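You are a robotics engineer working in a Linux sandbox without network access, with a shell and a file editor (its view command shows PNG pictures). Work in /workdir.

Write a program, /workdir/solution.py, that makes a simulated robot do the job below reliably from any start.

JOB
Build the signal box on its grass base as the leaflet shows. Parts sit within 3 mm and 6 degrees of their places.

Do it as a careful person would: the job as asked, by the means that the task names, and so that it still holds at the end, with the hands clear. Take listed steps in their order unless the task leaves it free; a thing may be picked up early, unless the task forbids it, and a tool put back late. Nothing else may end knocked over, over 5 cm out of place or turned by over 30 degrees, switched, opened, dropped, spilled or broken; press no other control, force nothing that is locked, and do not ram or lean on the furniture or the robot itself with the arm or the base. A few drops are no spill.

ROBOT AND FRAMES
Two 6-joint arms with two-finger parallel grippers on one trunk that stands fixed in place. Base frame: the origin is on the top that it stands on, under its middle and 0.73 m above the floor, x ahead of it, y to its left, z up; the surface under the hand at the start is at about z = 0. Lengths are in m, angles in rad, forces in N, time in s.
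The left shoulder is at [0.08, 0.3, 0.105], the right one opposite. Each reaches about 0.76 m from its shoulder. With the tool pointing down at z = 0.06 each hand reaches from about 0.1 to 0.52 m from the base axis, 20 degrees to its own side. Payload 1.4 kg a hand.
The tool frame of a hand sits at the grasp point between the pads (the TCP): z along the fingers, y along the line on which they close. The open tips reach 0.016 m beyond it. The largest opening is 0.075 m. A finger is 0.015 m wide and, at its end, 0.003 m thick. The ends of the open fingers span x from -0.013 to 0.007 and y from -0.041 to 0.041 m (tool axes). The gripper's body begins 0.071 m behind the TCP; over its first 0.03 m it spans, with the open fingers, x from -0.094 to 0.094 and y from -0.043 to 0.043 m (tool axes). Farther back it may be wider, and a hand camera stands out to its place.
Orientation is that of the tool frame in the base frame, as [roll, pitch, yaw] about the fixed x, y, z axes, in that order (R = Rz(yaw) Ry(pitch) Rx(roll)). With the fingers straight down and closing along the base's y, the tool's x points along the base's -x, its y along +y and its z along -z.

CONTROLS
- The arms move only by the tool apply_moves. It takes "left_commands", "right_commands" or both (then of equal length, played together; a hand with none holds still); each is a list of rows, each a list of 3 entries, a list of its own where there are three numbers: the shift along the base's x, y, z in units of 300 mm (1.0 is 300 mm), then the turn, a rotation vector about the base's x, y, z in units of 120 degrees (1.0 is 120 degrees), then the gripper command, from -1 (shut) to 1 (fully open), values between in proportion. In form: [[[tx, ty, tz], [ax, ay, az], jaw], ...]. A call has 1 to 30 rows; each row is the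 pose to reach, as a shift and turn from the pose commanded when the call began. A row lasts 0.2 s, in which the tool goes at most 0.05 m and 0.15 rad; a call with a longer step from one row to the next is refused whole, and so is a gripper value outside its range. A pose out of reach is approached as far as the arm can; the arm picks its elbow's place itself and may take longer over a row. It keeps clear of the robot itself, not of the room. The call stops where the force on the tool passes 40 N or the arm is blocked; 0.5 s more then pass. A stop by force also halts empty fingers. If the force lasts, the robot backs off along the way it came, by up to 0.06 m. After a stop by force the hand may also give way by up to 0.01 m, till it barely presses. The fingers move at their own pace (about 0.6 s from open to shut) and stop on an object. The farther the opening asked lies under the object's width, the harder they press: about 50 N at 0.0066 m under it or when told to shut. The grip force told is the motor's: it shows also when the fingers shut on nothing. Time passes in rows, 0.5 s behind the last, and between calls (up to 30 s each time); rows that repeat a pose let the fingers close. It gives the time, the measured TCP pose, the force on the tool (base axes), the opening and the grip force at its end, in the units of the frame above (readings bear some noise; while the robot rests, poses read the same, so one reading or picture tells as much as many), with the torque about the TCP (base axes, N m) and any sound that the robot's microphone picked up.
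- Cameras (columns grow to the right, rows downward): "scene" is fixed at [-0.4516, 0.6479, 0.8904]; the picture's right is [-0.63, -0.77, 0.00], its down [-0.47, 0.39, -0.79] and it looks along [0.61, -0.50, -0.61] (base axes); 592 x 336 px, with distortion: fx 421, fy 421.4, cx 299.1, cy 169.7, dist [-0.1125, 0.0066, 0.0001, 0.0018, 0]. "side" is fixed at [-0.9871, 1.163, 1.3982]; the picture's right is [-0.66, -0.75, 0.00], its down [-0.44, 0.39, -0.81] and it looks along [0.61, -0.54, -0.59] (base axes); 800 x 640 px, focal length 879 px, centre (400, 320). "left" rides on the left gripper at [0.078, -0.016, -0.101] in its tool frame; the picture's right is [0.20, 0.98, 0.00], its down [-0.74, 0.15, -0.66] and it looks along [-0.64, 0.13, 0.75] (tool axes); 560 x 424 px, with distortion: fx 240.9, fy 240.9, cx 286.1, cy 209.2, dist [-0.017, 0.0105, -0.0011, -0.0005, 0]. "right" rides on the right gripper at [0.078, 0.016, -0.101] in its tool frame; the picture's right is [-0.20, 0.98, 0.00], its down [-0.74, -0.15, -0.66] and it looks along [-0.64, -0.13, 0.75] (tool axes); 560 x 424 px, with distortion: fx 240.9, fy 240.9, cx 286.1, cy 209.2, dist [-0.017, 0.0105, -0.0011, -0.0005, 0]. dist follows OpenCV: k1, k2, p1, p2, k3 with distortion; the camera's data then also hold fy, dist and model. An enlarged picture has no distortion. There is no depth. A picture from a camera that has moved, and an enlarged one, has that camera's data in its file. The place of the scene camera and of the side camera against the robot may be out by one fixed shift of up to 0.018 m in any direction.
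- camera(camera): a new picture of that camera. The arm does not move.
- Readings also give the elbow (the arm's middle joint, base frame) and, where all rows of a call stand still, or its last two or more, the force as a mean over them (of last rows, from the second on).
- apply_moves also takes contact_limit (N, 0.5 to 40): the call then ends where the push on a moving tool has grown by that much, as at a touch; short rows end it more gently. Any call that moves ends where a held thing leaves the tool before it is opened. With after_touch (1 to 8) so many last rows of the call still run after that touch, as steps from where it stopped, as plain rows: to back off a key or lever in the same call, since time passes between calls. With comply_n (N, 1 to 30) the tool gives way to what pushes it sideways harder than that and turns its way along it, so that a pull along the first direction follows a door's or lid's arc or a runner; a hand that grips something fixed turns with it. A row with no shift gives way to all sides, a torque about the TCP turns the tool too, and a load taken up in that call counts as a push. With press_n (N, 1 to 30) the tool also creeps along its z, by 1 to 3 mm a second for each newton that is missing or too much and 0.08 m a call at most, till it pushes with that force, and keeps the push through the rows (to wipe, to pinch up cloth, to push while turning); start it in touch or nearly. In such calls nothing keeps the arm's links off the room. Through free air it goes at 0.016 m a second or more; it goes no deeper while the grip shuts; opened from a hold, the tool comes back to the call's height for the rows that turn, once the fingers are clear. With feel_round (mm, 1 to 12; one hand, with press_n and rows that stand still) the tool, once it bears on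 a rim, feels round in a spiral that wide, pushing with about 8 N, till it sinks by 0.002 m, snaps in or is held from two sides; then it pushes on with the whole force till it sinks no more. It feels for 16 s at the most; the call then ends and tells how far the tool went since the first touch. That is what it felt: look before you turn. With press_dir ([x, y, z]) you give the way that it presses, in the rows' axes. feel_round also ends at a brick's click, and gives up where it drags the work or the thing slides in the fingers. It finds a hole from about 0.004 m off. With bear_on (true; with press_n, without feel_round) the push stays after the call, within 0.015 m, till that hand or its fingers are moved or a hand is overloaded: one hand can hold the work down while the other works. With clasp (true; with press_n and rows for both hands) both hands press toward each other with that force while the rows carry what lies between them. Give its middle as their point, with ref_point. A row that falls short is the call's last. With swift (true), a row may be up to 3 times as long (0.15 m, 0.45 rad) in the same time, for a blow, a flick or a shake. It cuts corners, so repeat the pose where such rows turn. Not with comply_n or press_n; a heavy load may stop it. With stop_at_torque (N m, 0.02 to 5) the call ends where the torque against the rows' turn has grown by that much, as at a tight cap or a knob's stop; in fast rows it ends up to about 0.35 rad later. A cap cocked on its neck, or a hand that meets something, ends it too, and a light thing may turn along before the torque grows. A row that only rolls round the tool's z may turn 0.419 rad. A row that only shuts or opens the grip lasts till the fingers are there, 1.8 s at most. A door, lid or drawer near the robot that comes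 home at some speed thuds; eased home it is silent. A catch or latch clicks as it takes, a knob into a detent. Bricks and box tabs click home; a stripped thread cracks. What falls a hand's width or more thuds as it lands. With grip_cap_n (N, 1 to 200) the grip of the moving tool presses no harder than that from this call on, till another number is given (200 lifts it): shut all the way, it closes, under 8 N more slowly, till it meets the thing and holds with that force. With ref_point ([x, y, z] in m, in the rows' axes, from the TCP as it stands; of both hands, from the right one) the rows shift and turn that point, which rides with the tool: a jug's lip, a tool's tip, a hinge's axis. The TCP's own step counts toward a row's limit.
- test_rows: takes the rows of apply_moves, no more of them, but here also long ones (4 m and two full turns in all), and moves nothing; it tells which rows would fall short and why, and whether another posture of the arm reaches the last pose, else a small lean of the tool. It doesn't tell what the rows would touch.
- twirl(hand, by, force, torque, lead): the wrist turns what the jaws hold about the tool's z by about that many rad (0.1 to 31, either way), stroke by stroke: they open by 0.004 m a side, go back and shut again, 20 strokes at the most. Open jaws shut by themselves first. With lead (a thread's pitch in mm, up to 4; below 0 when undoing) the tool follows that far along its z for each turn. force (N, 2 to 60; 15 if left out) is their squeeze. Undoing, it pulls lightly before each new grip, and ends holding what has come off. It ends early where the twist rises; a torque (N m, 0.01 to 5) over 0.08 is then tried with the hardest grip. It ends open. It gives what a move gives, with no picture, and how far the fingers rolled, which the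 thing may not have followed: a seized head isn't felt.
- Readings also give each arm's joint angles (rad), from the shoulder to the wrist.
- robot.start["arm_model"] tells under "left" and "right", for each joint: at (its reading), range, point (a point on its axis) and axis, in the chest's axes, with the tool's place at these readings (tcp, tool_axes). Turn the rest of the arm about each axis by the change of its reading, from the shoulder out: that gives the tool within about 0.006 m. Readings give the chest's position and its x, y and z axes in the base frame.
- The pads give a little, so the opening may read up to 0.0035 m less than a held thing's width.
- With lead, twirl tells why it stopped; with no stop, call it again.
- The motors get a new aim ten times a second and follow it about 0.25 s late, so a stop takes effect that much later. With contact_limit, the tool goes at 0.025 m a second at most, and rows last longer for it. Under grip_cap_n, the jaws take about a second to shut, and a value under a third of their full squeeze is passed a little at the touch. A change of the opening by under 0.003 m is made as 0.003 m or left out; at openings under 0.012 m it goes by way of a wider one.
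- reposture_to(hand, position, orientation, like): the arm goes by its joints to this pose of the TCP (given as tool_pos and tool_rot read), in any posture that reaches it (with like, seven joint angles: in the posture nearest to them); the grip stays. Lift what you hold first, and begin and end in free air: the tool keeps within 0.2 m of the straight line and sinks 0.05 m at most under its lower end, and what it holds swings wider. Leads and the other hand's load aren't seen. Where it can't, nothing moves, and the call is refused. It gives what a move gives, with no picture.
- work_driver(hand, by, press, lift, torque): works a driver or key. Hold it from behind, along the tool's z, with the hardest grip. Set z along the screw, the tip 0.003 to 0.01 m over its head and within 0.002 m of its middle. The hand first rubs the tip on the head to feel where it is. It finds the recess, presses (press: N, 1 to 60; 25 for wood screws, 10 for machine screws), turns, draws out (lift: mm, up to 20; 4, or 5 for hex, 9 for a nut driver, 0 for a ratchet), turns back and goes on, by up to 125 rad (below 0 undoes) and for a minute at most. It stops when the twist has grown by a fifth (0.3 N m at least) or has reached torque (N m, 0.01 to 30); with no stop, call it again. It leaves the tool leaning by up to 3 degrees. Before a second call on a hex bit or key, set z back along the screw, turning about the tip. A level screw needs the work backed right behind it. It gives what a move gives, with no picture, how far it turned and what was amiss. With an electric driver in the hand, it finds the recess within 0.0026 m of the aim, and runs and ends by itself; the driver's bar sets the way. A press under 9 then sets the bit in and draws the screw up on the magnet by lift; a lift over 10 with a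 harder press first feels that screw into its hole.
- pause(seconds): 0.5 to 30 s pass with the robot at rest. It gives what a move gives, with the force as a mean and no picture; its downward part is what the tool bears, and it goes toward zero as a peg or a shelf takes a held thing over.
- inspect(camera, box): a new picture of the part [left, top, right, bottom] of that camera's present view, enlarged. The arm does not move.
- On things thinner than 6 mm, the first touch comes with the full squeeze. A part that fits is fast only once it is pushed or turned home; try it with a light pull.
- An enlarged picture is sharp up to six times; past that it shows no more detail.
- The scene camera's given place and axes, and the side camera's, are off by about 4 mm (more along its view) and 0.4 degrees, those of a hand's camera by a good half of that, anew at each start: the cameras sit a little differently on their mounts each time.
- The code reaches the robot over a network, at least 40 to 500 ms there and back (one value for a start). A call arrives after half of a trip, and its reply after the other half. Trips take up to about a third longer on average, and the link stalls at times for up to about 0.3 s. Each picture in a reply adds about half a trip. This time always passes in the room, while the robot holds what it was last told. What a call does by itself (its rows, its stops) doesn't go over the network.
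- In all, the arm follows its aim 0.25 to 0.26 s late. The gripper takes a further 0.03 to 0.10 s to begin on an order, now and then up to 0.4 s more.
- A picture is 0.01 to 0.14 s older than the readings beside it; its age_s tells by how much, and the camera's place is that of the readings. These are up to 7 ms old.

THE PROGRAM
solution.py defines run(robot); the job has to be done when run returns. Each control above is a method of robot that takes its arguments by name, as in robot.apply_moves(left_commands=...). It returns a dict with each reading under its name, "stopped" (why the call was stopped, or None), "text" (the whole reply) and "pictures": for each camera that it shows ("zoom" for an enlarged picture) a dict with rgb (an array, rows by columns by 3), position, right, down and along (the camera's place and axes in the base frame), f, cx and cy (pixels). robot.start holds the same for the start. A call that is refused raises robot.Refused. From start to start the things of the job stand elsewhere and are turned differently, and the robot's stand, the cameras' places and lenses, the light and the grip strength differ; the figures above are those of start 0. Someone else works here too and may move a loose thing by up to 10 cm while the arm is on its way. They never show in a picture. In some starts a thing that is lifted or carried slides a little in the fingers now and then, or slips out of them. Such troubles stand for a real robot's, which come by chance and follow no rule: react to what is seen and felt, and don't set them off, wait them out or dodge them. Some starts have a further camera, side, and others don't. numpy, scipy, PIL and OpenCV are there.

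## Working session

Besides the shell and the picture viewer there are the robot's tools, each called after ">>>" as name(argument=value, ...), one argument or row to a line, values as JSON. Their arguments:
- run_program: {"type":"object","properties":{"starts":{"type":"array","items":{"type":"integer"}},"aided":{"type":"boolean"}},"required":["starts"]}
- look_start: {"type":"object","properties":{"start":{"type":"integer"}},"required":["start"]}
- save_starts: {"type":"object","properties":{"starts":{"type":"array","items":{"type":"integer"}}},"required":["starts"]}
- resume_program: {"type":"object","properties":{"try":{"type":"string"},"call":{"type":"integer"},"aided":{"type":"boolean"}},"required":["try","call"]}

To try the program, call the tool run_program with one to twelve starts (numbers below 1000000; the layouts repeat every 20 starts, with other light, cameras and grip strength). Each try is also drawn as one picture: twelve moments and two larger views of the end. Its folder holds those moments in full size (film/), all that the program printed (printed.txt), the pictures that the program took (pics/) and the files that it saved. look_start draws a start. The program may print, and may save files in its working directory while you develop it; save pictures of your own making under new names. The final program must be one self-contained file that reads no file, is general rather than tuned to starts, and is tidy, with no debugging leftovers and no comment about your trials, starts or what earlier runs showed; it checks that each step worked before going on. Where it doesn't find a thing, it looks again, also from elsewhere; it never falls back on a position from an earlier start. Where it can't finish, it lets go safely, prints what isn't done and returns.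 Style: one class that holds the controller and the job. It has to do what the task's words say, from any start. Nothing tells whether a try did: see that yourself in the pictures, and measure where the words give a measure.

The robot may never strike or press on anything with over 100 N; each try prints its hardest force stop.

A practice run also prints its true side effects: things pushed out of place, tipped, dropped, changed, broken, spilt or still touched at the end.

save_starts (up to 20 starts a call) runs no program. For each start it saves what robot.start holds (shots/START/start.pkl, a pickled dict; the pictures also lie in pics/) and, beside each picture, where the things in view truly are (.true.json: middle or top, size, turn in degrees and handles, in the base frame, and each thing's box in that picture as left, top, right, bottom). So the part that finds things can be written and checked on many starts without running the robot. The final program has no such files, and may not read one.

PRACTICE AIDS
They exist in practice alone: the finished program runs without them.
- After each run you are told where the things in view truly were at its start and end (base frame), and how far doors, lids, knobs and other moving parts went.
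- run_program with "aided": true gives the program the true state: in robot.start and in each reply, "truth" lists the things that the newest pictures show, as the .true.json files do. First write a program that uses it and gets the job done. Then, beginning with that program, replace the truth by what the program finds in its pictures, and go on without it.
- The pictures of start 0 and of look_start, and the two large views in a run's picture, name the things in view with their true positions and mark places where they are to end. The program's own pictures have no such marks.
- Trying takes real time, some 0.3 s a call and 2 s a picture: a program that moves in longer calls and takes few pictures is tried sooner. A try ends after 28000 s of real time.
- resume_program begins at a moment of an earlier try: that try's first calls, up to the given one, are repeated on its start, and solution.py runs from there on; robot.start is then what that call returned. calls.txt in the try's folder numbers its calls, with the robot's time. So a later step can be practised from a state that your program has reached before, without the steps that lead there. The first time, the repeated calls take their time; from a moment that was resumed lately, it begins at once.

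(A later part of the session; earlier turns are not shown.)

```bash
cd /workdir; cat src/e_arm.py; sed -n 1,330p src/f_job.py
```

```text
# ---------------------------------------------------------------- the arms

SHOULDER = {"left": pose((0.06, 0.3, 0.1052)), "right": pose((0.06, -0.3, 0.1052))}
UPPER_ARM, FOREARM, WRIST, TCP = 0.264, 0.2522, 0.074, np.array([0.044, 0, 0.1663])
LINKS = np.array([(0, 0, 0), (0.02, 0, 0), (0, 0, UPPER_ARM), (0, 0, FOREARM), (0, 0, WRIST), (0, 0, 0)])
AXES = np.array([(0, 0, 1), (0, 1, 0), (0, 1, 0), (0, 1, 0), (-1, 0, 0), (0, 0, 1)])
LIMITS = np.array([(-2.0, -1.536, 0.2, -1.296, -1.536, -2.059), (2.0, 2.059, 2.814, 1.776, 1.536, 2.059)])
WIDEST = 0.075
EYE = {"left": "left eye", "right": "right eye"}
OTHER = {"left": "right", "right": "left"}

# Deviations of an arm's errors: its stand's pose, and for each joint its offset, its sag and its play.
PLAY = np.array([0.06, 0.06, 0.06, 0.15, 0.15, 0.15]) * DEG
ARM_DEVIATIONS = np.r_[np.array([8, 4, 2.5]) * MM, np.array([0.3, 0.3, 0.3, 0.6, 0.7, 0.8, 2.5, 2, 2]) * DEG, [0.03] * 6, PLAY]
USUAL_ERRORS = np.r_[np.zeros(12), 0, 0.03, 0.03, 0.055, 0.05, 0, np.zeros(6)]

# Balls that cover an arm: the link that carries each, its middle there and its radius (mm).
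BALLS = np.array([(0, 0, 0, -50, 42), (0, 10, 0, 0, 56),
                  *[(1, 0, 0, z, 45) for z in (60, 110, 160, 210)], (2, -20, 0, 0, 68),
                  *[(2, -40, 0, z, 45) for z in (50, 100, 150, 200)], (3, 0, 0, 0, 48), (3, -45, 0, 70, 45), (4, 0, 0, 0, 42),
                  (6, -44, 0, -120, 45), (6, -65, 0, -85, 60), (6, -15, 0, -85, 60), (6, 78, 0, -115, 42), (6, -15, 0, -25, 50)])
CAMERA_BODY = {"left": np.array([(0.076, -0.027, -0.118)]), "right": np.array([(0.076, 0.027, -0.118)])}
MAST = np.array([(-0.2 * z, 0, z, 0.05) for z in np.arange(0, 0.7, 0.05)])

# A finger's sections from the tip back, each as corners of tool x, tool z and the thickness there (mm).
FINGER = (((-9, 16, 2.5), (6.5, 16, 2.5)), ((8, -12, 7), (-33, -12, 5)), ((8, -35, 14.5), (-56, -38, 10)),
          ((8, -76, 31), (-94, -60, 16), (-94, -76, 31)))


def links(q):
    """The frames of the six links and of the tool, from the shoulder."""
    steps = pose(LINKS, AXES * q[..., None])
    frames = [steps[..., 0, :, :]]
    for i in range(1, 6):
        frames.append(frames[-1] @ steps[..., i, :, :])
    return np.stack(frames + [frames[-1] @ pose(TCP)], -3)


def joints_for(T):
    """The joint angles that bring the tool to poses given from the shoulder."""
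    x, z = T[..., :3, 0], T[..., :3, 2]
    wrist = T[..., :3, 3] - T[..., :3, :3] @ TCP
    swing = np.arctan2(wrist[..., 1], wrist[..., 0])
    c, s = np.cos(swing), np.sin(swing)
    pitch = np.arctan2(z[..., 0] * c + z[..., 1] * s, z[..., 2]) % (2 * np.pi)
    out = norm(wrist[..., :2]) - LINKS[1, 0] - WRIST * np.sin(pitch)
    up = wrist[..., 2] - WRIST * np.cos(pitch)
    elbow = np.arccos(np.clip((out ** 2 + up ** 2 - UPPER_ARM ** 2 - FOREARM ** 2) / (2 * UPPER_ARM * FOREARM), -1, 1))
    lift = np.arctan2(out, up) - np.arctan2(FOREARM * np.sin(elbow), UPPER_ARM + FOREARM * np.cos(elbow))
    level = np.stack([np.cos(pitch) * c, np.cos(pitch) * s, -np.sin(pitch)], -1)
    return np.stack([swing, lift, elbow, pitch - lift - elbow, np.arcsin(np.clip(z[..., 1] * c - z[..., 0] * s, -1, 1)),
                     np.arctan2((np.cross(level, x) * z).sum(-1), (level * x).sum(-1))], -1)


def outreach(q):
    """How far the wrist is in front of the shoulder's upright axis; near it, the arm may swing round either way."""
    return LINKS[1, 0] + np.sin(np.cumsum(q[..., 1:4], -1)) @ (UPPER_ARM, FOREARM, WRIST)


def leeway(q):
    return np.minimum(np.minimum(q - LIMITS[0], LIMITS[1] - q).min(-1), 4 * (outreach(q) - 0.06))


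def cramped(poses):
    """Which poses are so near an arm's foot that the hand may meet the robot itself."""
    return (poses[..., 0, 3] < 0.155) & (np.abs(np.abs(poses[..., 1, 3]) - 0.3) < 0.14)


def off_foot(T):
    return at(x=40 * cramped(T)) @ T


def bend(q, errors):
    """How far the joints truly are from their readings: offset, sag under the gripper's weight, and play."""
    pitches = np.cumsum(q[..., 1:4], -1)
    gripper = WRIST + 0.046 * np.cos(q[..., 4])
    reach = np.sin(pitches) * np.stack(np.broadcast_arrays(UPPER_ARM, FOREARM, gripper), -1)
    levers = np.zeros_like(q)
    levers[..., 1:4] = np.cumsum(reach[..., ::-1], -1)[..., ::-1]
    levers[..., 4] = 0.046 * np.sin(q[..., 4]) * np.cos(pitches[..., 2])
    return errors[..., 6:12] + errors[..., 12:18] * levers + errors[..., 18:24]


def true_links(hand, q, errors):
    return (SHOULDER[hand] @ nudge(errors[..., :6]))[..., None, :, :] @ links(q + bend(q, errors))


def balls(frames):
    """Middles and radii of the balls that cover an arm."""
    carriers = frames[..., BALLS[:, 0], :3, :]
    middles = np.einsum("...bij,bj->...bi", carriers[..., :3], BALLS[:, 1:4] * MM) + carriers[..., 3]
    return np.concatenate([middles, np.broadcast_to(BALLS[:, 4:] * MM, middles.shape[:-1] + (1,))], -1)


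def ball_gap(a, b):
    return (norm(a[..., :, None, :3] - b[..., None, :, :3]) - a[..., :, None, 3] - b[..., None, :, 3]).min((-1, -2))


@lru_cache(None)
def gripper(hand, opening, spacing=1.0):
    """The shape of a hand at an opening given in whole millimetres."""
    half, side = opening / 2, -16 if hand == "left" else 16
    fingers = [piece([(x, s * (half + y), z) for x, z, thickness in a + b for y in (0, thickness)], "robot")
               for s in (1, -1) for a, b in zip(FINGER, FINGER[1:])]
    camera = piece([(x, side + y, z) for y in both(22) for x, z in ((64, -110), (92, -84), (116, -110), (86, -140), (0, -112), (0, -140))], "robot")
    return body(fingers + [box((-97, 12), both(max(half + 35, 58)), (-117, -60), "robot"), camera,
                           box((-78, -10), both(34), (-205, -117), "robot")], spacing)


def coverage(cameras, points):
    """How well hand cameras show points in the part of the picture that the fingers leave free, and from which side."""
    x, y, z = np.moveaxis(carry(inv(cameras), points), -1, 0)
    sights = cameras[..., None, :3, 3] - points
    ranges = norm(sights)
    shown = (np.abs(x) < 1.05 * z) & (y > -0.8 * z) & (y < -0.1 * z)
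    return shown * np.clip(0.33 / ranges, 0, 1) ** 2 * np.clip(1.5 * sights[..., 2] / ranges, 0, 1), sights / ranges[..., None]


def grasps_of(thing):
    """All tool poses at which the fingers can take a part, in its frame, with their widths and costs."""
    pitches, depths = (a.ravel() for a in np.meshgrid(np.arange(0, 360, 7.5) * DEG, (1, 4, 8, 13)))
    leans = pose(turn=np.outer(pitches, (0, 1, 0))) @ pose(np.c_[0 * depths + 1.2, 0 * depths, depths - 16] * MM)
    found = []
    for pinch_ in thing.pinches:
        for y in (pinch_.axis, -pinch_.axis):
            z = np.array([0, 0, -1] if abs(y[2]) < 0.5 else [1, 0, 0])
            tools = frame(pinch_.middle, np.cross(y, z), y, z) @ leans
            free = np.minimum(*(gap(gripper("left", round(pinch_.width / MM) + extra), tools, thing.solid, np.eye(4)) for extra in (4, 8))) > MM
            found.append((tools[free], np.full(free.sum(), pinch_.width), pinch_.cost + ((14 - depths[free]) / 10) ** 3))
    return [np.concatenate(column) for column in zip(*found)]


def askew(angles):
    """Turns of the tool about its fingertips that tilt the line on which they close; a light part swings into line as they do."""
    return at(z=11) @ pose(turn=np.multiply.outer(angles, (1, 0, 0))) @ at(z=-11)


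def apart(thing, A, B):
    """How far a thing's corners lie apart at two poses, at the most."""
    return norm(carry(A, thing.box) - carry(B, thing.box)).max(-1)


# ---------------------------------------------------------------- the job

BACK_WALL = 0.68              # how far ahead the arms may go at the most
SURE = 0.5                    # the share of a thing's edges that must fit for it to count as seen
STRADDLE = (0.014, 0.009, 0.006)    # how much wider than a part the fingers open to take it, as the room allows
RELEASE = (0.009, 0.006)            # the same, to let it go
WITHDRAWAL = pose(np.outer((0, 15, 35, 80), (0, 0, -MM)))    # a hand's way to and from a part that the other holds
BENCH = (-0.84, 0.32)         # how far the bench goes to each side of the wall board
BOARDS = {"wall board": ("window wall", "short wall", "floor", "levers"), "roof board": ("roof", "cabin", "stairs")}
COVERS = {"floor": ("short wall", "long wall", "door wall", "window wall"), "cabin": ("floor", "stove", "levers"), "roof": ("cabin",)}
SEARCH_ORDER = ("base", "roof", "cabin", "floor", "window wall", "long wall", "stairs", "door wall", "short wall",
                "levers", "chimney", "butt", "stove")


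class Builder:
    """Builds the signal box. A step that goes wrong raises RuntimeError, and the part is tried afresh."""

    def __init__(self, robot):
        self.robot, self.reading = robot, dict(robot.start)
        self.rng = np.random.default_rng(0)
        self.table = paint_table()
        self.kit = make_kit()
        self.things = {**self.kit, **make_furniture()}
        self.lost = set(self.things) - {"feet"}
        self.grasps = lru_cache(None)(lambda name: grasps_of(self.kit[name]))
        self.misses = dict.fromkeys(self.kit, 0)
        self.undone, self.setbacks, self.stopovers = list(self.kit)[1:], 0, 0
        self.width, self.poor_grip, self.in_way = dict.fromkeys(HANDS, 0), False, None
        self.q = {hand: joints_for(inv(SHOULDER[hand]) @ self.read(hand)) for hand in HANDS}
        self.jaw = dict.fromkeys(HANDS, WIDEST)
        self.errors = {hand: USUAL_ERRORS.copy() for hand in HANDS}
        self.lens = robot.start["pictures"]
        self.mount = {hand: inv(self.read(hand)) @ prepare(self.lens[hand]).told for hand in HANDS}
        self.pose = {**{EYE[hand]: self.mount[hand] for hand in HANDS}, **dict.fromkeys(self.things, np.eye(4))}
        self.parent = {**{EYE[hand]: hand for hand in HANDS}, **dict.fromkeys(self.things)}
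        blocks = {**dict.fromkeys(HANDS, np.diag(ARM_DEVIATIONS ** 2)), **dict.fromkeys(EYE.values(), spread(1.5, 0.25)),
                  **dict.fromkeys(self.things, np.zeros((6, 6)))}
        ends = np.cumsum([len(block) for block in blocks.values()])
        self.slot = {key: slice(end - len(blocks[key]), end) for key, end in zip(blocks, ends)}
        self.cov = block_diag(*blocks.values())
        self.views, self.failed, self.answers = [], [], {}
        self.ground, self.front, self.sides = 0.09, 0.5, (-0.41, 0.6)

    # ---- what is where: one Kalman filter over the arms' errors, the cameras' mounts and the things

    def read(self, hand):
        return pose(self.reading[hand + "_tool_pos"], Rotation.from_euler("xyz", self.reading[hand + "_tool_rot"]).as_rotvec())

    def known(self):
        return [name for name in self.things if not self.lost & {name, self.parent[name]}]

    def where(self, key):
        if key in HANDS:
            return true_links(key, self.q[key], self.errors[key])[-1]
        return np.eye(4) if key is None else self.where(self.parent[key]) @ self.pose[key]

    def locate(self, key):
        """The pose of a hand, camera or thing, and how it changes with the filter's state."""
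        J = np.zeros((6, len(self.cov)))
        if key in HANDS:
            tools = true_links(key, self.q[key], self.errors[key] + 1e-5 * np.eye(25, 24, -1))[:, -1]
            J[:, self.slot[key]] = (inv(tools[0]) @ tools[1:])[:, [0, 1, 2, 2, 0, 1], [3, 3, 3, 1, 2, 0]].T / 1e-5
        elif key is not None:
            J = adjoint(inv(self.pose[key])) @ self.locate(self.parent[key])[1]
            J[:, self.slot[key]] += np.eye(6)
        return self.where(key), J

    def relate(self, viewer, key):
        """Like locate, as seen from another hand, camera or thing."""
        (A, JA), (B, JB) = self.locate(viewer), self.locate(key)
        return inv(A) @ B, JB - adjoint(inv(B) @ A) @ JA

    def assume(self, name, T, covariance):
        slot = self.slot[name]
        self.pose[name], self.parent[name] = T, None
        self.lost.discard(name)
        self.cov[slot], self.cov[:, slot] = 0, 0
        self.cov[slot, slot] = covariance

    def attach(self, name, parent):
        """From now on the thing moves with that hand or thing, or with nothing."""
        change = np.eye(len(self.cov))
        self.pose[name], change[self.slot[name]] = self.relate(parent, name)
        self.parent[name], self.cov = parent, change @ self.cov @ change.T

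    def loosen(self, name, covariance):
        self.cov[self.slot[name], self.slot[name]] += covariance

    def doubt(self, name):
        """How a thing may have shifted unnoticed: in the fingers, in its seat or on the table."""
        if self.parent[name] in HANDS:
            return about(inv(self.pose[name]) @ at(z=8), spread((5, 0.3, 5), (0.7, 8, 0.7)))
        middle = pose(self.things[name].middle, twist_of(inv(self.where(name)))[3:])
        if self.parent[name] is None:
            return about(middle, spread((6, 6, 0.5), (0.5, 0.5, 5)))
        return about(middle, spread(1.5, 2) if name in self.undone else spread(0.6, (0.2, 0.2, 0.6)))

    def correct(self, viewer, name, seen, information):
        """Takes in a measured pose of a thing, given with its information."""
        total = np.zeros(len(self.cov))
        for _ in range(2):
            T, H = self.relate(viewer, name)
            gain = self.cov @ H.T @ np.linalg.solve(np.eye(6) + information @ H @ self.cov @ H.T, information)
            step = gain @ (twist_of(inv(T) @ seen) + H @ total) - total
            total += step
            for hand in HANDS:
                self.errors[hand] += step[self.slot[hand]]
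            for key in self.pose:
                self.pose[key] = self.pose[key] @ nudge(step[self.slot[key]])
        self.cov -= gain @ H @ self.cov
        self.cov = (self.cov + self.cov.T) / 2

    def posture(self, joints):
        """Notes the arms' joint readings; a joint's play is forgotten as it turns."""
        for hand, q in joints.items():
            kept = np.exp(-np.maximum(np.abs(q - self.q[hand]) - 3e-4, 0) / 0.3)
            play = np.arange(len(self.cov))[self.slot[hand]][18:]
            self.errors[hand][18:] *= kept
            self.cov[play] *= kept[:, None]
            self.cov[:, play] *= kept
            self.cov[play, play] += (1 - kept ** 2) * PLAY ** 2
            self.q[hand] = q

    # ---- looking

    def snap(self, hand, window=None):
        """A picture from a hand's camera: all of it, or a window enlarged."""
        if window is None:
            view = prepare(self.robot.camera(camera=hand)["pictures"][hand])
        else:
            view = prepare(self.robot.inspect(camera=hand, box=[int(v) for v in window])["pictures"]["zoom"])
        self.posture({hand: joints_for(inv(SHOULDER[hand]) @ view.told @ inv(self.mount[hand]))})
        view.hand, view.table, view.q = hand, self.table, dict(self.q)
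        view.grippers = {h: gripper(h, round(self.reading[h + "_opening"] / MM)) for h in HANDS}
        arms = np.concatenate([self.arm_balls(h, self.q[h])[:14 if h != hand else 9] for h in HANDS] + [MAST])
        rays, mask = coarse_rays(view)
        view.arms = mask(blocked(carry(inv(self.where(EYE[hand])), arms[:, :3]), arms[:, 3], rays))
        return view

    def window(self, hand, points):
        """The part of a hand camera's picture that holds some points."""
        lens = self.lens[hand]
        size, seen = np.array(lens["rgb"].shape[1::-1]), carry(inv(self.where(EYE[hand])), points)
        px = np.clip(seen[:, :2] / np.maximum(seen[:, 2:], MM) * lens["f"] + (lens["cx"], lens["cy"]), 0, size)
        span = size * np.clip(((np.ptp(px, axis=0) + 24) / size).max(), 1 / 6, 0.75)
        corner = np.clip((px.min(0) + px.max(0) - span) / 2, 0, size - span)
        return *corner, *(corner + span)

    def scene(self, view, without=None):
        """All that is known, as the view's camera should see it."""
        camera = inv(self.where(EYE[view.hand]))
        return ([(self.things[name], camera @ self.where(name)) for name in self.known() if name != without]
                + [(view.grippers[hand], camera @ self.where(hand)) for hand in HANDS])

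    def measure(self, view, name):
        """Fits a known thing to a view and learns from it. True if it is there, False if not, None if the view can't tell."""
        thing, eye, others = self.things[name], EYE[view.hand], self.scene(view, name)
        T, H = self.relate(eye, name)
        edge = outline(view, [(thing, T)] + others, [1.3, 3], 300)
        if (due := edge.contrast.sum()) < 16:
            return None
        noise = about(pose(thing.middle, twist_of(inv(T))[3:]), spread((0.25, 0.25, 0.3 + 0.1 * view.f / norm(edge.px.std(0))), 0.15))
        prior = H @ self.cov @ H.T + noise
        fit = align(view, [(thing, T)] + others, prior, self.rng)
        quality = fit.quality if fit else 0
        wider = quality < 0.65 and align(view, [(thing, T)] + others, prior + self.doubt(name), self.rng)
        if wider and wider.quality > max(quality + 0.12, 0.55):
            fit = wider
        elif quality < SURE:
            return False if due > 40 and quality < 0.27 else None
        information = np.linalg.solve(np.eye(6) + 0.3 * fit.information @ noise, 0.3 * fit.information)
        miss = twist_of(inv(T) @ fit.pose)
        if miss @ np.linalg.solve(np.eye(6) + information @ H @ self.cov @ H.T, information) @ miss > 25:
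            self.loosen(name, self.doubt(name))
        self.correct(eye, name, fit.pose, information)
        return True

    def observe(self, hand, points=None):
        """Takes a picture, of all or round some points, and measures the parts in it. Returns those that it shows."""
        view = self.snap(hand, None if points is None else self.window(hand, points))
        shown = []
        for name in filter(self.kit.__contains__, self.known()):
            there = self.measure(view, name)
            if there is not None:
                self.misses[name] = 0 if there else self.misses[name] + 1
            if there:
                shown.append(name)
        return shown

    def recall(self, view):
        """Notes, from all that has been learnt since, where a kept view was taken and what stood round it."""
        self.posture(view.q)
        view.camera = self.where(EYE[view.hand])
        view.around = self.scene(view)

    def likeness(self, name, T, views, most, lean):
        """Refines a guess at a part's pose in the views that show it best. Returns the share of its edges that fit, and the pose."""
        thing = self.things[name]
        riders = [(self.things[rider], self.pose[rider]) for rider in self.kit if self.parent[rider] == name]

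        def scene(view):
            return [(shape, inv(view.camera) @ T @ P) for shape, P in [(thing, np.eye(4))] + riders] + view.around

        middle = pose(thing.middle, twist_of(inv(T))[3:])
        prior, slack = about(middle, spread(3, (lean, lean, 6))), about(middle, spread(2, 2.5 if name == "base" else 0.7))
        counts = np.array([outline(view, scene(view), [1.3, 3], 2000).contrast.sum() for view in views])
        fitting, due = 0, 20
        for i in np.argsort(-counts)[:min(most, (counts >= 12).sum())]:
            fit = align(views[i], scene(views[i]), prior + slack, self.rng)
            weights = np.where(fit.edge.contrast, 1, 0.5) if fit else np.ones(counts[i])
            fitting, due = fitting + (weights @ fit.fits if fit else 0), due + weights.sum()
            if fit and fit.quality > 0.4:
                information = np.linalg.solve(np.eye(6) + fit.information @ slack, fit.information)
                prior = inv(inv(prior) + information)
                T = T @ nudge(prior @ information @ twist_of(inv(T) @ views[i].camera @ fit.pose))
        return fitting / due, T

    def fits_in(self, name, T):
        """Whether a part could be at a pose without being inside another."""
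        points = carry(T, self.things[name].skin.points[:200])
        return all((nearness(self.things[other].solid, carry(inv(self.where(other)), points)) < MM).mean() < 0.35
                   for other in self.known() if other in self.kit)

    def search(self, name, views, fallen):
        """How well a part fits the views at best, on any side and anywhere, and its pose there. One that has fallen may lean or lie on others."""
        thing = self.things[name]
        ways = [(0.13, 0), (0.13, 0.5)] if fallen else [(0.018, 0)]
        found = [self.likeness(name, T, views, 2, 0.5 + 12 * lean) for rest in thing.rests for highest, lean in ways
                 for T in [T for T in guesses(thing, rest, views, self.rng, highest, lean) if self.fits_in(name, T)][:4]]
        found = [T for _, T in sorted(found, key=lambda entry: -entry[0])[:2]]
        found += [T @ turn for T in found[:1 + (not fallen)] for turn in thing.half_turns[2 * (not fallen):]
                  if apart(thing, turn, thing.twins).min() > MM]
        found += [self.where(name), self.seats(name)[0]] if fallen else []
        found = [self.likeness(name, T, views, 6, 0.5 + 2 * fallen) for T in found]
        return max([entry for entry in found if self.fits_in(name, entry[1])], default=(0, None),
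                   key=lambda entry: entry[0] + 0.2 * min(entry[1][2, 2], 0))

    def adopt(self, name, T, views, fallen=False):
        """Takes a pose for a part's and refines it, and the arms' errors with it, in the views."""
        thing, lean = self.things[name], 3 if fallen else 0.7
        if name == "base":
            T = level_poses(np.r_[T[:2, 3], 0, np.arctan2(T[1, 0], T[0, 0])])
        doubt = spread((30, 30, 0.3), (0.1, 0.1, 10)) if name == "base" else spread(4, (lean, lean, 0.2 / norm(thing.half)))
        self.assume(name, T, about(pose(thing.middle, twist_of(inv(T))[3:]), doubt))
        self.misses[name] = 0
        for view in views:
            self.posture(view.q)
            self.measure(view, name)
        self.take({})

    def uncover(self, fallen=False):
        """Works out what in the kept views isn't known yet; what has fallen may lie on the other parts."""
        for view in self.views:
            self.recall(view)
            bearers = [self.things[name] for name in (self.kit if fallen else ())] + [self.things["wall board"]]
            bearing = [any(shape is bearer for bearer in bearers) for shape, _ in view.around]
            account(view, *([entry for entry, bears in zip(view.around, bearing) if bears == side] for side in (False, True)), self.sides)
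        self.take({})

    def find(self, names, least, fallen=False):
        """Searches the kept views for those of some parts that are lost. Returns the likely places of any that aren't found."""
        hints, news = [], True
        for name in sorted(self.lost & set(names), key=SEARCH_ORDER.index):
            if news:
                self.uncover(fallen)
            likeness, T = self.search(name, self.views, fallen)
            news = likeness > least
            if news:
                self.adopt(name, T, self.views, fallen)
            elif likeness > 0.25:
                hints.append(carry(T, self.things[name].middle[None])[0])
        return hints

    def blind_spot(self, tried):
        """The middle of the area of the bench that the kept views show worst, apart from those tried."""
        points = self.rng.uniform((0.08, self.sides[0] + 0.06, 0.015), (FRONT - 0.03, self.sides[1] - 0.06, 0.015), (1500, 3))
        seen = 1.0 * (norm(points[:, None, :2] - np.reshape(tried, (-1, 3))[:, :2]) < 0.1).sum(1)
        for name in self.known():
            seen += 9 * (nearness(self.things[name].solid, carry(inv(self.where(name)), points)) < 4 * MM)
        for view in self.views:
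            px = pixels(view, carry(inv(view.camera), points))
            seen += coverage(view.camera, points)[0] * within(view, px) * view.free[pixel_index(view, px)]
        return points[np.argmax((norm(points[:, None] - points) < 0.07) @ np.exp(-1.5 * seen))]

    def seek(self, names, hints, fallen=False):
        """Looks for parts till all are found: closely where they seem to be, and where the bench hasn't been seen."""
        tried = []
        for attempt in range(10):
            if not self.lost & set(names):
                return
            fresh = [hint for hint in hints if (norm(np.reshape(tried, (-1, 3)) - hint) < 0.03).sum() < 2]
            for middle in fresh:
                self.study(middle, 0.04)
            tried += fresh
            for _ in range(2 * bool(attempt or not fresh)):
                tried.append(self.blind_spot(tried))
                self.study(tried[-1], 0.07)
            hints = self.find(names, max(0.6 - 0.025 * attempt, 0.45), fallen)
        if self.lost & set(names):
            raise RuntimeError("can't find the " + ", ".join(self.lost & set(names)))

    def study(self, middle, half):
        """Looks at a place from two sides, with the nearer hand, or rather with one that is free."""
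        hand = "left" if middle[1] > 0.03 + 0.2 * (bool(self.load("left")) - bool(self.load("right"))) else "right"
        self.park(OTHER[hand])
        for _ in range(2):
            self.scout(hand, middle, (half, half))
        self.uncover()

    def merits(self, name):
        """How well the kept views bear out each way round that a part may be, and its pose that way. In doubt, it is the right way up."""
        thing = self.things[name]
        scores, poses = map(np.array, zip(*(self.likeness(name, self.where(name) @ way, self.views, 6, 2) for way in thing.ways)))
        fits = [align(view, [(thing, inv(view.camera) @ poses[0])] + view.around, about(pose(thing.middle), spread(3, 1)), self.rng) for view in self.views]
        for marks, weight in ((paintwork, 0.1), (mortar, 6)):
            votes = [marks(view, thing, fit.pose @ thing.ways) for view, fit in zip(self.views, fits) if fit and fit.quality > SURE]
            scores += weight * np.concatenate(votes + [np.zeros((len(poses), 50))], 1).mean(1)
        return scores + 0.02 * poses[:, 2, 2], poses

    def tell_ends(self, name):
        """Finds out, by close looks from all round, which way round a part is that looks nearly the same in several."""
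        thing, self.views = self.things[name], []
        if len(thing.ways) > 1:
            for _ in range(3):
                self.study(carry(self.where(name), thing.middle[None])[0], max(thing.half[0], 0.02))
            self.lost.add(name)
            self.uncover()
            scores, poses = self.merits(name)
```

```bash
cd /workdir; sed -n 331,690p src/f_job.py
```

```text
            self.adopt(name, poses[scores.argmax()], self.views, fallen=True)

    def find_panel(self, name, near):
        self.lost.add(name)
        self.uncover()
        self.assume(name, panel_near(self.things[name], near, self.views, self.rng), 0)

    def survey(self):
        """Looks over the bench, tunes both arms on the base, and finds the leaflet, the parts and their boards."""
        self.lost = set(self.things) - {"feet"}
        for hand in HANDS:
            self.park(hand)
        for hand in HANDS:
            side = np.sign(SHOULDER[hand][1, 3])
            for middle, half in [((0.3, 0), (0.1, 0.12))] * 2 + [((0.3, 0.23 * side), (0.21, 0.32))] * 5 + [((0.54, 0.2 * side), (0.04, 0.2))]:
                self.scout(hand, middle, half)
            self.park(hand)
        self.discover()

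    def discover(self):
        self.uncover()
        self.views.sort(key=lambda view: -(view.free & (self.table[view.cells.ravel(), PAINT["grass"]] > 1)).sum() / view.f ** 2)
        for view in self.views[:6]:
            likeness, T = self.search("base", [view], False)
            if likeness > SURE:
                self.adopt("base", T, self.views)
                break
        self.find_panel("leaflet", (0.52, self.where("base")[1, 3]))
        self.lost.add("base")
        self.find(self.kit, 0.6)
        for board, names in BOARDS.items():
            self.seek(names, self.find(names, 0.6))
            self.find_panel(board, np.mean([self.where(name)[:3, 3] for name in names], 0))
            self.sides = self.where("wall board")[1, 3] + np.array(BENCH)
        self.seek(self.kit, self.find(self.kit, 0.6))
        for name in self.kit:
            if name in ("cabin", "roof") or self.where(name)[2, 2] < 0.5:
                self.tell_ends(name)
        self.ground, self.front = 0, BACK_WALL

    def refind(self, name):
        """Looks anew for a part that isn't where it was, with the arms kept above it."""
        last, fallen = self.where(name), name != "base"
        tallest = max(carry(self.where(n), self.things[n].box)[:, 2].max() for n in self.kit if name in (n, self.parent[n]))
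        self.attach(name, None)
        self.lost.add(name)
        self.views, self.ground = [], min(tallest, 0.11)
        for _ in range(2):
            self.study(last[:3, 3], 0.11)
        self.seek([name], self.find([name], 0.6, fallen), fallen)
        self.tell_ends(name)
        self.ground = 0
        if fallen and self.seated(name):
            self.attach(name, "base")

    # ---- moving

    def solve(self, hand, tools):
        """The joint readings at which the tool truly has these poses."""
        errors = self.errors[hand]
        q = joints_for(inv(SHOULDER[hand] @ nudge(errors[:6])) @ tools)
        return q - bend(q - errors[6:12], errors)

    def load(self, hand):
        return next((name for name in self.known() if self.parent[name] == hand), None)

    def arm_balls(self, hand, q):
        return balls(true_links(hand, q, self.errors[hand]))

    def room(self, hand, q, opening=None, others=None, without=None, daring=0):
        """The clearance of an arm, and of what it holds, at several joint readings; daring brings the hand nearer to the robot itself."""
        frames = true_links(hand, q, self.errors[hand])
        tools, spheres, load = frames[:, -1], balls(frames), self.load(hand)
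        movers = [(gripper(hand, round((opening or self.reading[hand + "_opening"]) / MM)), tools)]
        if load and load != without:
            movers.append((self.things[load].solid, tools @ self.pose[load]))
        middles, radii = spheres[:, 4:14, :3], spheres[0, 4:14, 3]
        others = self.arm_balls(OTHER[hand], self.q[OTHER[hand]]) if others is None else others
        gaps = [ball_gap(spheres[:, 2:], np.r_[others, MAST]) - 0.01, ball_gap(spheres[:, 14:17], spheres[:, 2:6]) + 0.01,
                norm(carry(tools, CAMERA_BODY[hand]) - spheres[:, 2:6, :3]).min(1) - 0.064 + daring, outreach(q) - 0.04]
        for points, radius in [(middles, radii)] + [(carry(poses, shape.corners.reshape(-1, 3) if shape is not movers[0][0] else shape.probes), 0)
                                                    for shape, poses in movers]:
            x, y, z = np.moveaxis(points, -1, 0)
            fences = [z - self.ground, 0.9 * (np.minimum(self.front + 0.4 * z, BACK_WALL) - x), y - self.sides[0] - 0.03, self.sides[1] + 0.15 - y]
            gaps.append((np.min(fences, 0) - radius).min(1))
        for name in self.known():
            if name not in (load, without):
                solid, T = self.things[name].solid, self.where(name)
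                gaps += [gap(shape, poses, solid, T) + daring * (name == "feet") for shape, poses in movers]
                gaps.append((nearness(solid, carry(inv(T), middles)) - radii).min(1))
        return np.min(gaps, 0)

    def take(self, reply):
        self.reading.update(reply)
        self.posture({hand: joints_for(inv(SHOULDER[hand]) @ self.read(hand)) for hand in HANDS})

    def rows(self, hand, start, poses):
        return {hand + "_commands": [[((T[:3, 3] - start[:3, 3]) / 0.3).tolist(), (twist_of(T @ inv(start))[3:] / (120 * DEG)).tolist(),
                                      2 * self.jaw[hand] / WIDEST - 1] for T in poses]}

    def admitted(self, hand, q, opening):
        """Asks the robot, once, whether it would keep clear of itself at a joint reading; it judges by the fingers as they stand."""
        key = hand, *q.round(3)
        if key not in self.answers:
            if self.jaw[hand] != opening:
                self.set_jaw(hand, opening)
            way = SHOULDER[hand] @ links(np.linspace(self.q[hand], q, 7)[1:])[:, -1]
            self.answers[key] = "no clear posture" not in self.robot.test_rows(**self.rows(hand, self.read(hand), way))["text"]
        return self.answers[key]

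    def play(self, hand, poses, **options):
        """Runs through tool poses as they are read; True if a touch that was felt for has ended it.
        Each call starts from the pose reached, which makes up for the soft joints."""
        for first in range(0, len(poses), 30):
            start = poses[first - 1] if first else self.read(hand)
            self.take(self.robot.apply_moves(**self.rows(hand, start, poses[first:first + 30]), **options))
            for holder in filter(self.load, HANDS):
                if self.jaw[holder] == 0 and not self.holds(holder):
                    raise RuntimeError(f"the {self.load(holder)} has slipped out of the fingers")
            if self.reading["stopped"] and not options:
                raise RuntimeError(f"the {hand} arm was stopped: {self.reading['stopped']}")
            if self.reading["stopped"]:
                return True
        return False

    def follow(self, hand, path, pace, **options):
        """Runs along joint readings, easing in and out, at no more than the given way in each row."""
        tools = links(path)[:, -1]
        turns = Rotation.from_matrix(tools[1:, :3, :3] @ tools[:-1, :3, :3].transpose(0, 2, 1)).magnitude()
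        way = np.r_[0, np.cumsum(np.maximum(norm(np.diff(tools[:, :3, 3], axis=0)) / pace, turns / 0.13) + 1e-9)]
        share = np.linspace(0, 1, int(1.5 * way[-1]) + 2)[1:]
        q = np.stack([np.interp(way[-1] * share ** 2 * (3 - 2 * share), way, angles) for angles in path.T], 1)
        return self.play(hand, SHOULDER[hand] @ links(np.r_[q, q[-1:], q[-1:]])[:, -1], **options)

    def travel(self, hand, goal):
        """Goes by the joints to a posture, over or round whatever is in the way: detours are tried, and the best is bettered."""
        ends = np.array([self.q[hand], goal])
        clear, least, best = self.room(hand, ends), np.inf, None
        for attempt in range(500):
            if attempt < 10 or attempt % 3 == 0:
                stops = ends + self.rng.normal(size=(2, 6)) * min(attempt / 150, 0.6) + np.array([0, -1, 0, 0.5, 0, 0]) * (attempt % 10) / 16
            else:
                stops = best + self.rng.normal(size=(2, 6)) * self.rng.choice((0.04, 0.1, 0.25))
            corners = [ends[0], *np.clip(stops, LIMITS[0] + 0.03, LIMITS[1] - 0.03), goal]
            path = np.concatenate([np.linspace(a, b, 2 + int(norm((b - a) * (3, 3, 2, 2, 1, 1)) / 0.15)) for a, b in zip(corners, corners[1:])])
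            tips = links(path)[:, -1, :3, 3]
            easing = 1 / (1 + (attempt / 250) ** 2)
            needed = np.minimum(0.004 + 0.016 * easing, (clear + 0.15 * easing * norm(tips[:, None] - tips[[0, -1]])).min(1))
            lack = needed - 0.002 - self.room(hand, path)
            if lack.max() < 0:
                return self.follow(hand, path, 0.025 if self.load(hand) else 0.04)
            if (cost := norm(np.maximum(lack, 0)) + 5e-5 * len(path)) < least:
                least, best = cost, stops
        self.in_way = OTHER[hand]
        raise RuntimeError(f"the {hand} arm has no free way")

    def vantages(self, hand, points, near, far):
        """Joint readings at which the hand's camera looks at some of these points, and its poses there."""
        count = 6000
        turns = Rotation.from_euler("ZYZ", self.rng.uniform((0, 105, 0), (360, 175, 360), (count, 3)), degrees=True)
        cameras = (pose(self.rng.choice(points, count), turns.as_rotvec())
                   @ pose(np.outer(self.rng.uniform(near, far, count), (0, 0, -1)), self.rng.uniform((-0.45, -0.35, 0), (-0.25, 0.35, 0), (count, 3))))
        q = self.solve(hand, cameras @ inv(self.pose[EYE[hand]]))
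        good = np.flatnonzero(leeway(q) > 0.08)[:400]
        return q[good], cameras[good]

    def scout(self, hand, middle, half):
        """Takes pictures that show as much of an area as can be from a new side, and keeps them for searching."""
        points = middle[:2] + self.rng.uniform(-1, 1, (200, 2)) * half
        points = np.c_[np.clip(points, (0.06, self.sides[0] - 0.1), (FRONT, self.sides[1])), np.full(200, 0.02)]
        q, cameras = self.vantages(hand, points, 0.2, 0.38)
        shown, sights = coverage(cameras, points)
        shown *= nearness(self.things["feet"], points + np.array([-0.02, 0.03, 0.07, 0.12])[:, None, None, None] * sights).min(0) > 0
        novelty = np.ones(shown.shape)
        for view in self.views:
            shown_before, sights_before = coverage(view.told, points)
            novelty *= np.sqrt(1 - shown_before * np.maximum(0.4, 1 - norm(sights - sights_before)) + 1e-3)
        merit = (shown * novelty).sum(1) * np.interp(self.room(hand, q), (0.003, 0.025), (0, 1)) ** 6
        if merit.any():
            self.travel(hand, q[merit.argmax()])
            windows = [self.window(hand, points)] if max(half) < 0.07 else [(0, 0, 300, 225), (260, 0, 560, 225)]
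            self.views += [self.snap(hand, window) for window in windows]

    def reach(self, hand, *targets, pace=0.01, **options):
        """Goes straight through true tool poses."""
        stops = [self.where(hand), *targets]
        path = self.solve(hand, np.concatenate([a @ nudge(np.linspace(0, 1, 8)[:, None] * twist_of(inv(a) @ b)) for a, b in zip(stops, stops[1:])]))
        if leeway(path[-1]) < -0.02:
            raise RuntimeError(f"a pose is out of the {hand} arm's reach")
        return self.follow(hand, path, pace, **options)

    def stray(self, hand, target):
        """How far the fingertips, or the corners of what they hold, are to the side of where a tool pose has them."""
        load = self.load(hand)
        points = carry(self.pose[load], self.things[load].box) if load else np.array([(0, y, 0.016) for y in both(0.02)])
        misses = carry(self.where(hand), points) - carry(target, points)
        return norm(misses * (1, 1, 0.25)).max()

    def settle(self, hand, target, tolerance):
        """Comes down to a true tool pose, again if it is missed: the joints' friction then acts alike each time."""
        for attempt in range(4):
            self.reach(hand, raised(target, self.ceiling(hand, target, 0.012)), target, pace=0.004)
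            if self.stray(hand, target) < tolerance * (1 + attempt / 3):
                return

    def ceiling(self, hand, tool, height):
        """How much of a height the tool can rise from a pose."""
        heights = np.linspace(0, height, 11)
        return heights[np.cumprod(leeway(self.solve(hand, raised(tool, heights))) > 0).sum() - 1] if leeway(self.solve(hand, tool)) > 0 else 0

    def rise(self, hand, height):
        tool = self.where(hand)
        height = self.ceiling(hand, tool, height)
        self.reach(hand, raised(tool, np.clip(0.055 - tool[2, 3], 0, min(height, 0.02))), off_foot(raised(tool, height)), pace=0.007)

    def park(self, hand, coming=()):
        """Draws an arm back, out of the other's way, also at joint readings that this is about to have."""
        side, other = np.sign(SHOULDER[hand][1, 3]), OTHER[hand]
        rests = np.array([(swing * side, *bends, 1.3, 0, 0) for bends in ((-0.45, 1.6), (-0.7, 1.5)) for swing in (0.1, -0.1, 0.5, 0.9)])
        room = self.room(hand, rests, others=self.arm_balls(other, np.array([self.q[other], *coming])).reshape(-1, 4))
        rest = rests[np.argmax(np.minimum(room, 0.025))]
        if np.abs(self.q[hand] - rest).max() > 0.1:
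            self.travel(hand, rest)

    def set_jaw(self, hand, opening):
        self.jaw[hand] = float(np.clip(opening, 0, WIDEST))
        self.play(hand, [self.read(hand)] * 3)

    # ---- planning

    def seats(self, name):
        thing = self.things[name]
        return self.where(thing.on) @ thing.place @ thing.twins

    def drift(self, name, T):
        """How far a part at a pose is to the side of its place on the base."""
        place, middle = np.eye(4), np.r_[self.kit[name].middle, 1]
        while name != "base":
            place, name = self.kit[name].place @ place, self.kit[name].on
        return ((T - self.where("base") @ place) @ middle)[:3] * (1, 1, 0)

    def aim(self, name, plan):
        """Where a plan puts its part down; in a seat, the play is used to make up for the drift of the parts below."""
        if plan.spot is not None:
            return plan.spot
        seat = self.seats(name)[plan.goal]
        return pose(-0.5 * MM * np.tanh(self.drift(name, seat) / MM)) @ seat

    def spots(self, name, on_edge=False):
        """Free places on the table or on a board at which a part can be set down; a wall stands on its edge only if asked."""
        thing, count = self.things[name], 1500
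        up, rests = self.where(name)[2, :3], [] if name.endswith("wall") and not on_edge else [np.eye(4)]
        if len(thing.rests) > 1 and (up[2] < 0.9 or not rests):
            rests.append(max((thing.rests[1:, None] @ thing.twins).reshape(-1, 4, 4), key=lambda rest: rest[2, :3] @ up))
        rests = np.array([raised(rest, -carry(rest, thing.solid.probes)[:, 2].min()) for rest in rests])
        poses = level_poses(self.rng.uniform((0.15, -0.4, 0, -np.pi), (0.47, 0.4, 0, np.pi), (count, 4))) @ self.rng.choice(rests, count)
        on = {board: (np.abs(carry(inv(self.where(board)) @ poses, thing.box)[..., :2]) < self.things[board].half[:2] - 0.015).all((1, 2))
              for board in ("wall board", "roof board")}
        poses = raised(poses, 8 * MM * (on["wall board"] | on["roof board"]))
        free = ~cramped(poses)
        for other in set(self.known()) - {name}:
            free &= gap(thing.solid, raised(poses, 0.015 * on.get(other, 0)), self.things[other].solid, self.where(other)) > 0.012
        return poses[free][:120]

    def strain(self, hand, tools, lift):
        """A quick cost of tool poses that are reached from above: their lean, and the joints' nearness to their limits."""
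        flat = tools.reshape(-1, 4, 4)
        cost = np.full(len(flat), np.inf)
        i = np.flatnonzero(flat[:, 2, 2] < 0.02)
        slack = np.minimum(leeway(self.solve(hand, flat[i])), leeway(self.solve(hand, raised(flat[i], lift))))
        i, slack = i[slack > 0.03], slack[slack > 0.03]
        above = (flat[i, 2, :3] @ gripper(hand, 30).probes.T).min(1) + flat[i, 2, 3] > 1.5 * MM
        cost[i] = np.where(above, (np.arccos(-flat[i, 2, 2].clip(-1)) / 0.6) ** 2 + (np.maximum(0.25 - slack, 0) / 0.15) ** 2, np.inf)
        return cost.reshape(tools.shape[:-2])

    def tightness(self, hand, tool, width, gaps, lift, without):
        """The cost of too little room at a tool pose and above it, and the opening that leaves the most."""
        q, options = self.solve(hand, raised(tool, np.array([0, 0.25, 0.5, 1]) * lift)), []
        least = -2 * MM if self.load(hand) else max(0.8 - 0.5 * self.setbacks, -1) * MM
        close = cramped(at(x=-20) @ tool) and not self.load(hand)
        daring = 0.01 * (close and cramped(tool) and self.setbacks > 0)
        for extra in gaps[-1:] if daring else gaps:
            room = self.room(hand, q, width + extra, MAST, without, daring).min()
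            cost = sum((max(0, 4 * MM - clearance) / (2 * MM)) ** 2 for clearance in (room, extra / 2))
            options.append((cost if room > least else np.inf, width + extra))
            if not least - (extra - gaps[-1]) / 2 < room < 4 * MM:
                break
        cost, opening = min(options)
        barred = close and cost < np.inf and not all(self.admitted(hand, angles, opening) for angles in q[[0, 2, 3]])
        return np.inf if barred else cost, opening

    def headroom(self, name, T):
        """How far a part is lifted from a pose, or starts above it."""
        near_seat = apart(self.things[name], T, self.seats(name)).min() < 0.06
        return 0.02 + self.things[name].entry if near_seat else 0.022 if cramped(T) else 0.04

    def qualms(self, hand, tools):
        """The cost of tool poses that are like those at which the hand has failed to take a part."""
        return sum(4 * np.exp(-((tools - tool)[:, :3] ** 2 * (4, 4, 4, 1e4)).sum((1, 2))) for by, tool in self.failed if by == hand)

    def takings(self, name, source):
        """A part's grasps, widths, costs and skews. After a setback others come first; near a foot, narrow ones shifted away from it."""
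        tools, widths, costs = self.grasps(name)
        varied = cramped(source) and self.setbacks > 0
        shifts, skews = np.random.default_rng(self.setbacks).uniform((3 * MM, -0.35), (5 * MM, 0.35), (len(costs), 2)).T * varied
        costs = costs + self.rng.exponential(0.4 * self.setbacks + 1e-3, len(costs)) + (skews / 0.3) ** 2 + varied * widths / MM
        return tools @ pose(np.outer(shifts * np.sign((source @ tools)[:, 0, 0]), (1, 0, 0))), widths, costs, skews

    def transfer(self, name, source, goals, extra=0):
        """The best hand, grasp and goal for one move of a part; with no source, it is held already."""
        if source is None:
            hands, tools, widths = [self.parent[name]], inv(self.pose[name])[None], [self.width[self.parent[name]]]
            costs = skews = np.zeros(1)
        else:
            hands, (tools, widths, costs, skews) = HANDS, self.takings(name, source)
            starts = source @ tools @ askew(skews)
        lift, options = self.headroom(name, goals[0]), []
        for hand in hands:
            picks = costs if source is None else costs + self.strain(hand, starts, self.headroom(name, source)) + self.qualms(hand, starts)
            usable = np.flatnonzero(picks < np.inf)
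            totals = picks[usable, None] + self.strain(hand, goals @ tools[usable, None], lift) + extra
            for g, row in zip(usable, totals):
                options += [(row[goal], hand, g, goal) for goal in np.argsort(row)[:4 if source is not None else 40] if row[goal] < np.inf]
        best, at_source = SimpleNamespace(cost=np.inf), {}
        for cost, hand, g, goal in sorted(options)[:2500]:
            if cost > best.cost - 0.2:
                break
            if (hand, g) not in at_source:
                at_source[hand, g] = (0, None) if source is None else self.tightness(
                    hand, starts[g], widths[g], STRADDLE, self.headroom(name, source), None)
            picking, straddle = at_source[hand, g]
            if cost + picking < best.cost:
                putting, release = self.tightness(hand, goals[goal] @ tools[g], widths[g], RELEASE, lift, name)
                if cost + picking + putting < best.cost:
                    best = SimpleNamespace(cost=cost + picking + putting, hand=hand, grasp=tools[g], skew=skews[g], width=widths[g],
                                           straddle=straddle, release=release, goal=goal, spot=None, meeting=None)
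        return best

    def plan(self, name):
        """The next move on the best way to a part's seat: straight there, to a spot where it is taken anew, or to the other hand."""
        source = None if self.parent[name] in HANDS else self.where(name)
        best = self.transfer(name, source, self.seats(name))
        best.cost += 20 * (source is None and self.poor_grip)
        if best.cost > (15 if source is None else 9):
            best = self.stopover(name, source, best)
        if best.cost > 50:
            best = min(best, self.passing(name), key=lambda option: option.cost)
        if best.cost == np.inf:
            raise RuntimeError(f"no way to take the {name} to its place")
        return best

    def stopover(self, name, source, best):
        """Betters a plan by one that sets the part down first. Likely spots are tried first, then any; even a poor one is a fresh start."""
        spots, (tools, _, costs) = self.spots(name), self.grasps(name)
        onward, lying = np.full(len(spots), 15.0), spots[:, 2, 2] < 0.5
        for hand in HANDS:
            seating = costs + self.strain(hand, self.seats(name) @ tools[:, None], self.headroom(name, self.seats(name)[0])).min(1)
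            usable = np.argsort(seating + 6 * spots[:, 2, :3] @ tools[:, :3, 2].T)[:, :300]
            onward = np.minimum(onward, (seating[usable] + self.strain(hand, spots[:, None] @ tools[usable], 0.04)).min(1))
        for attempt in range(30):
```

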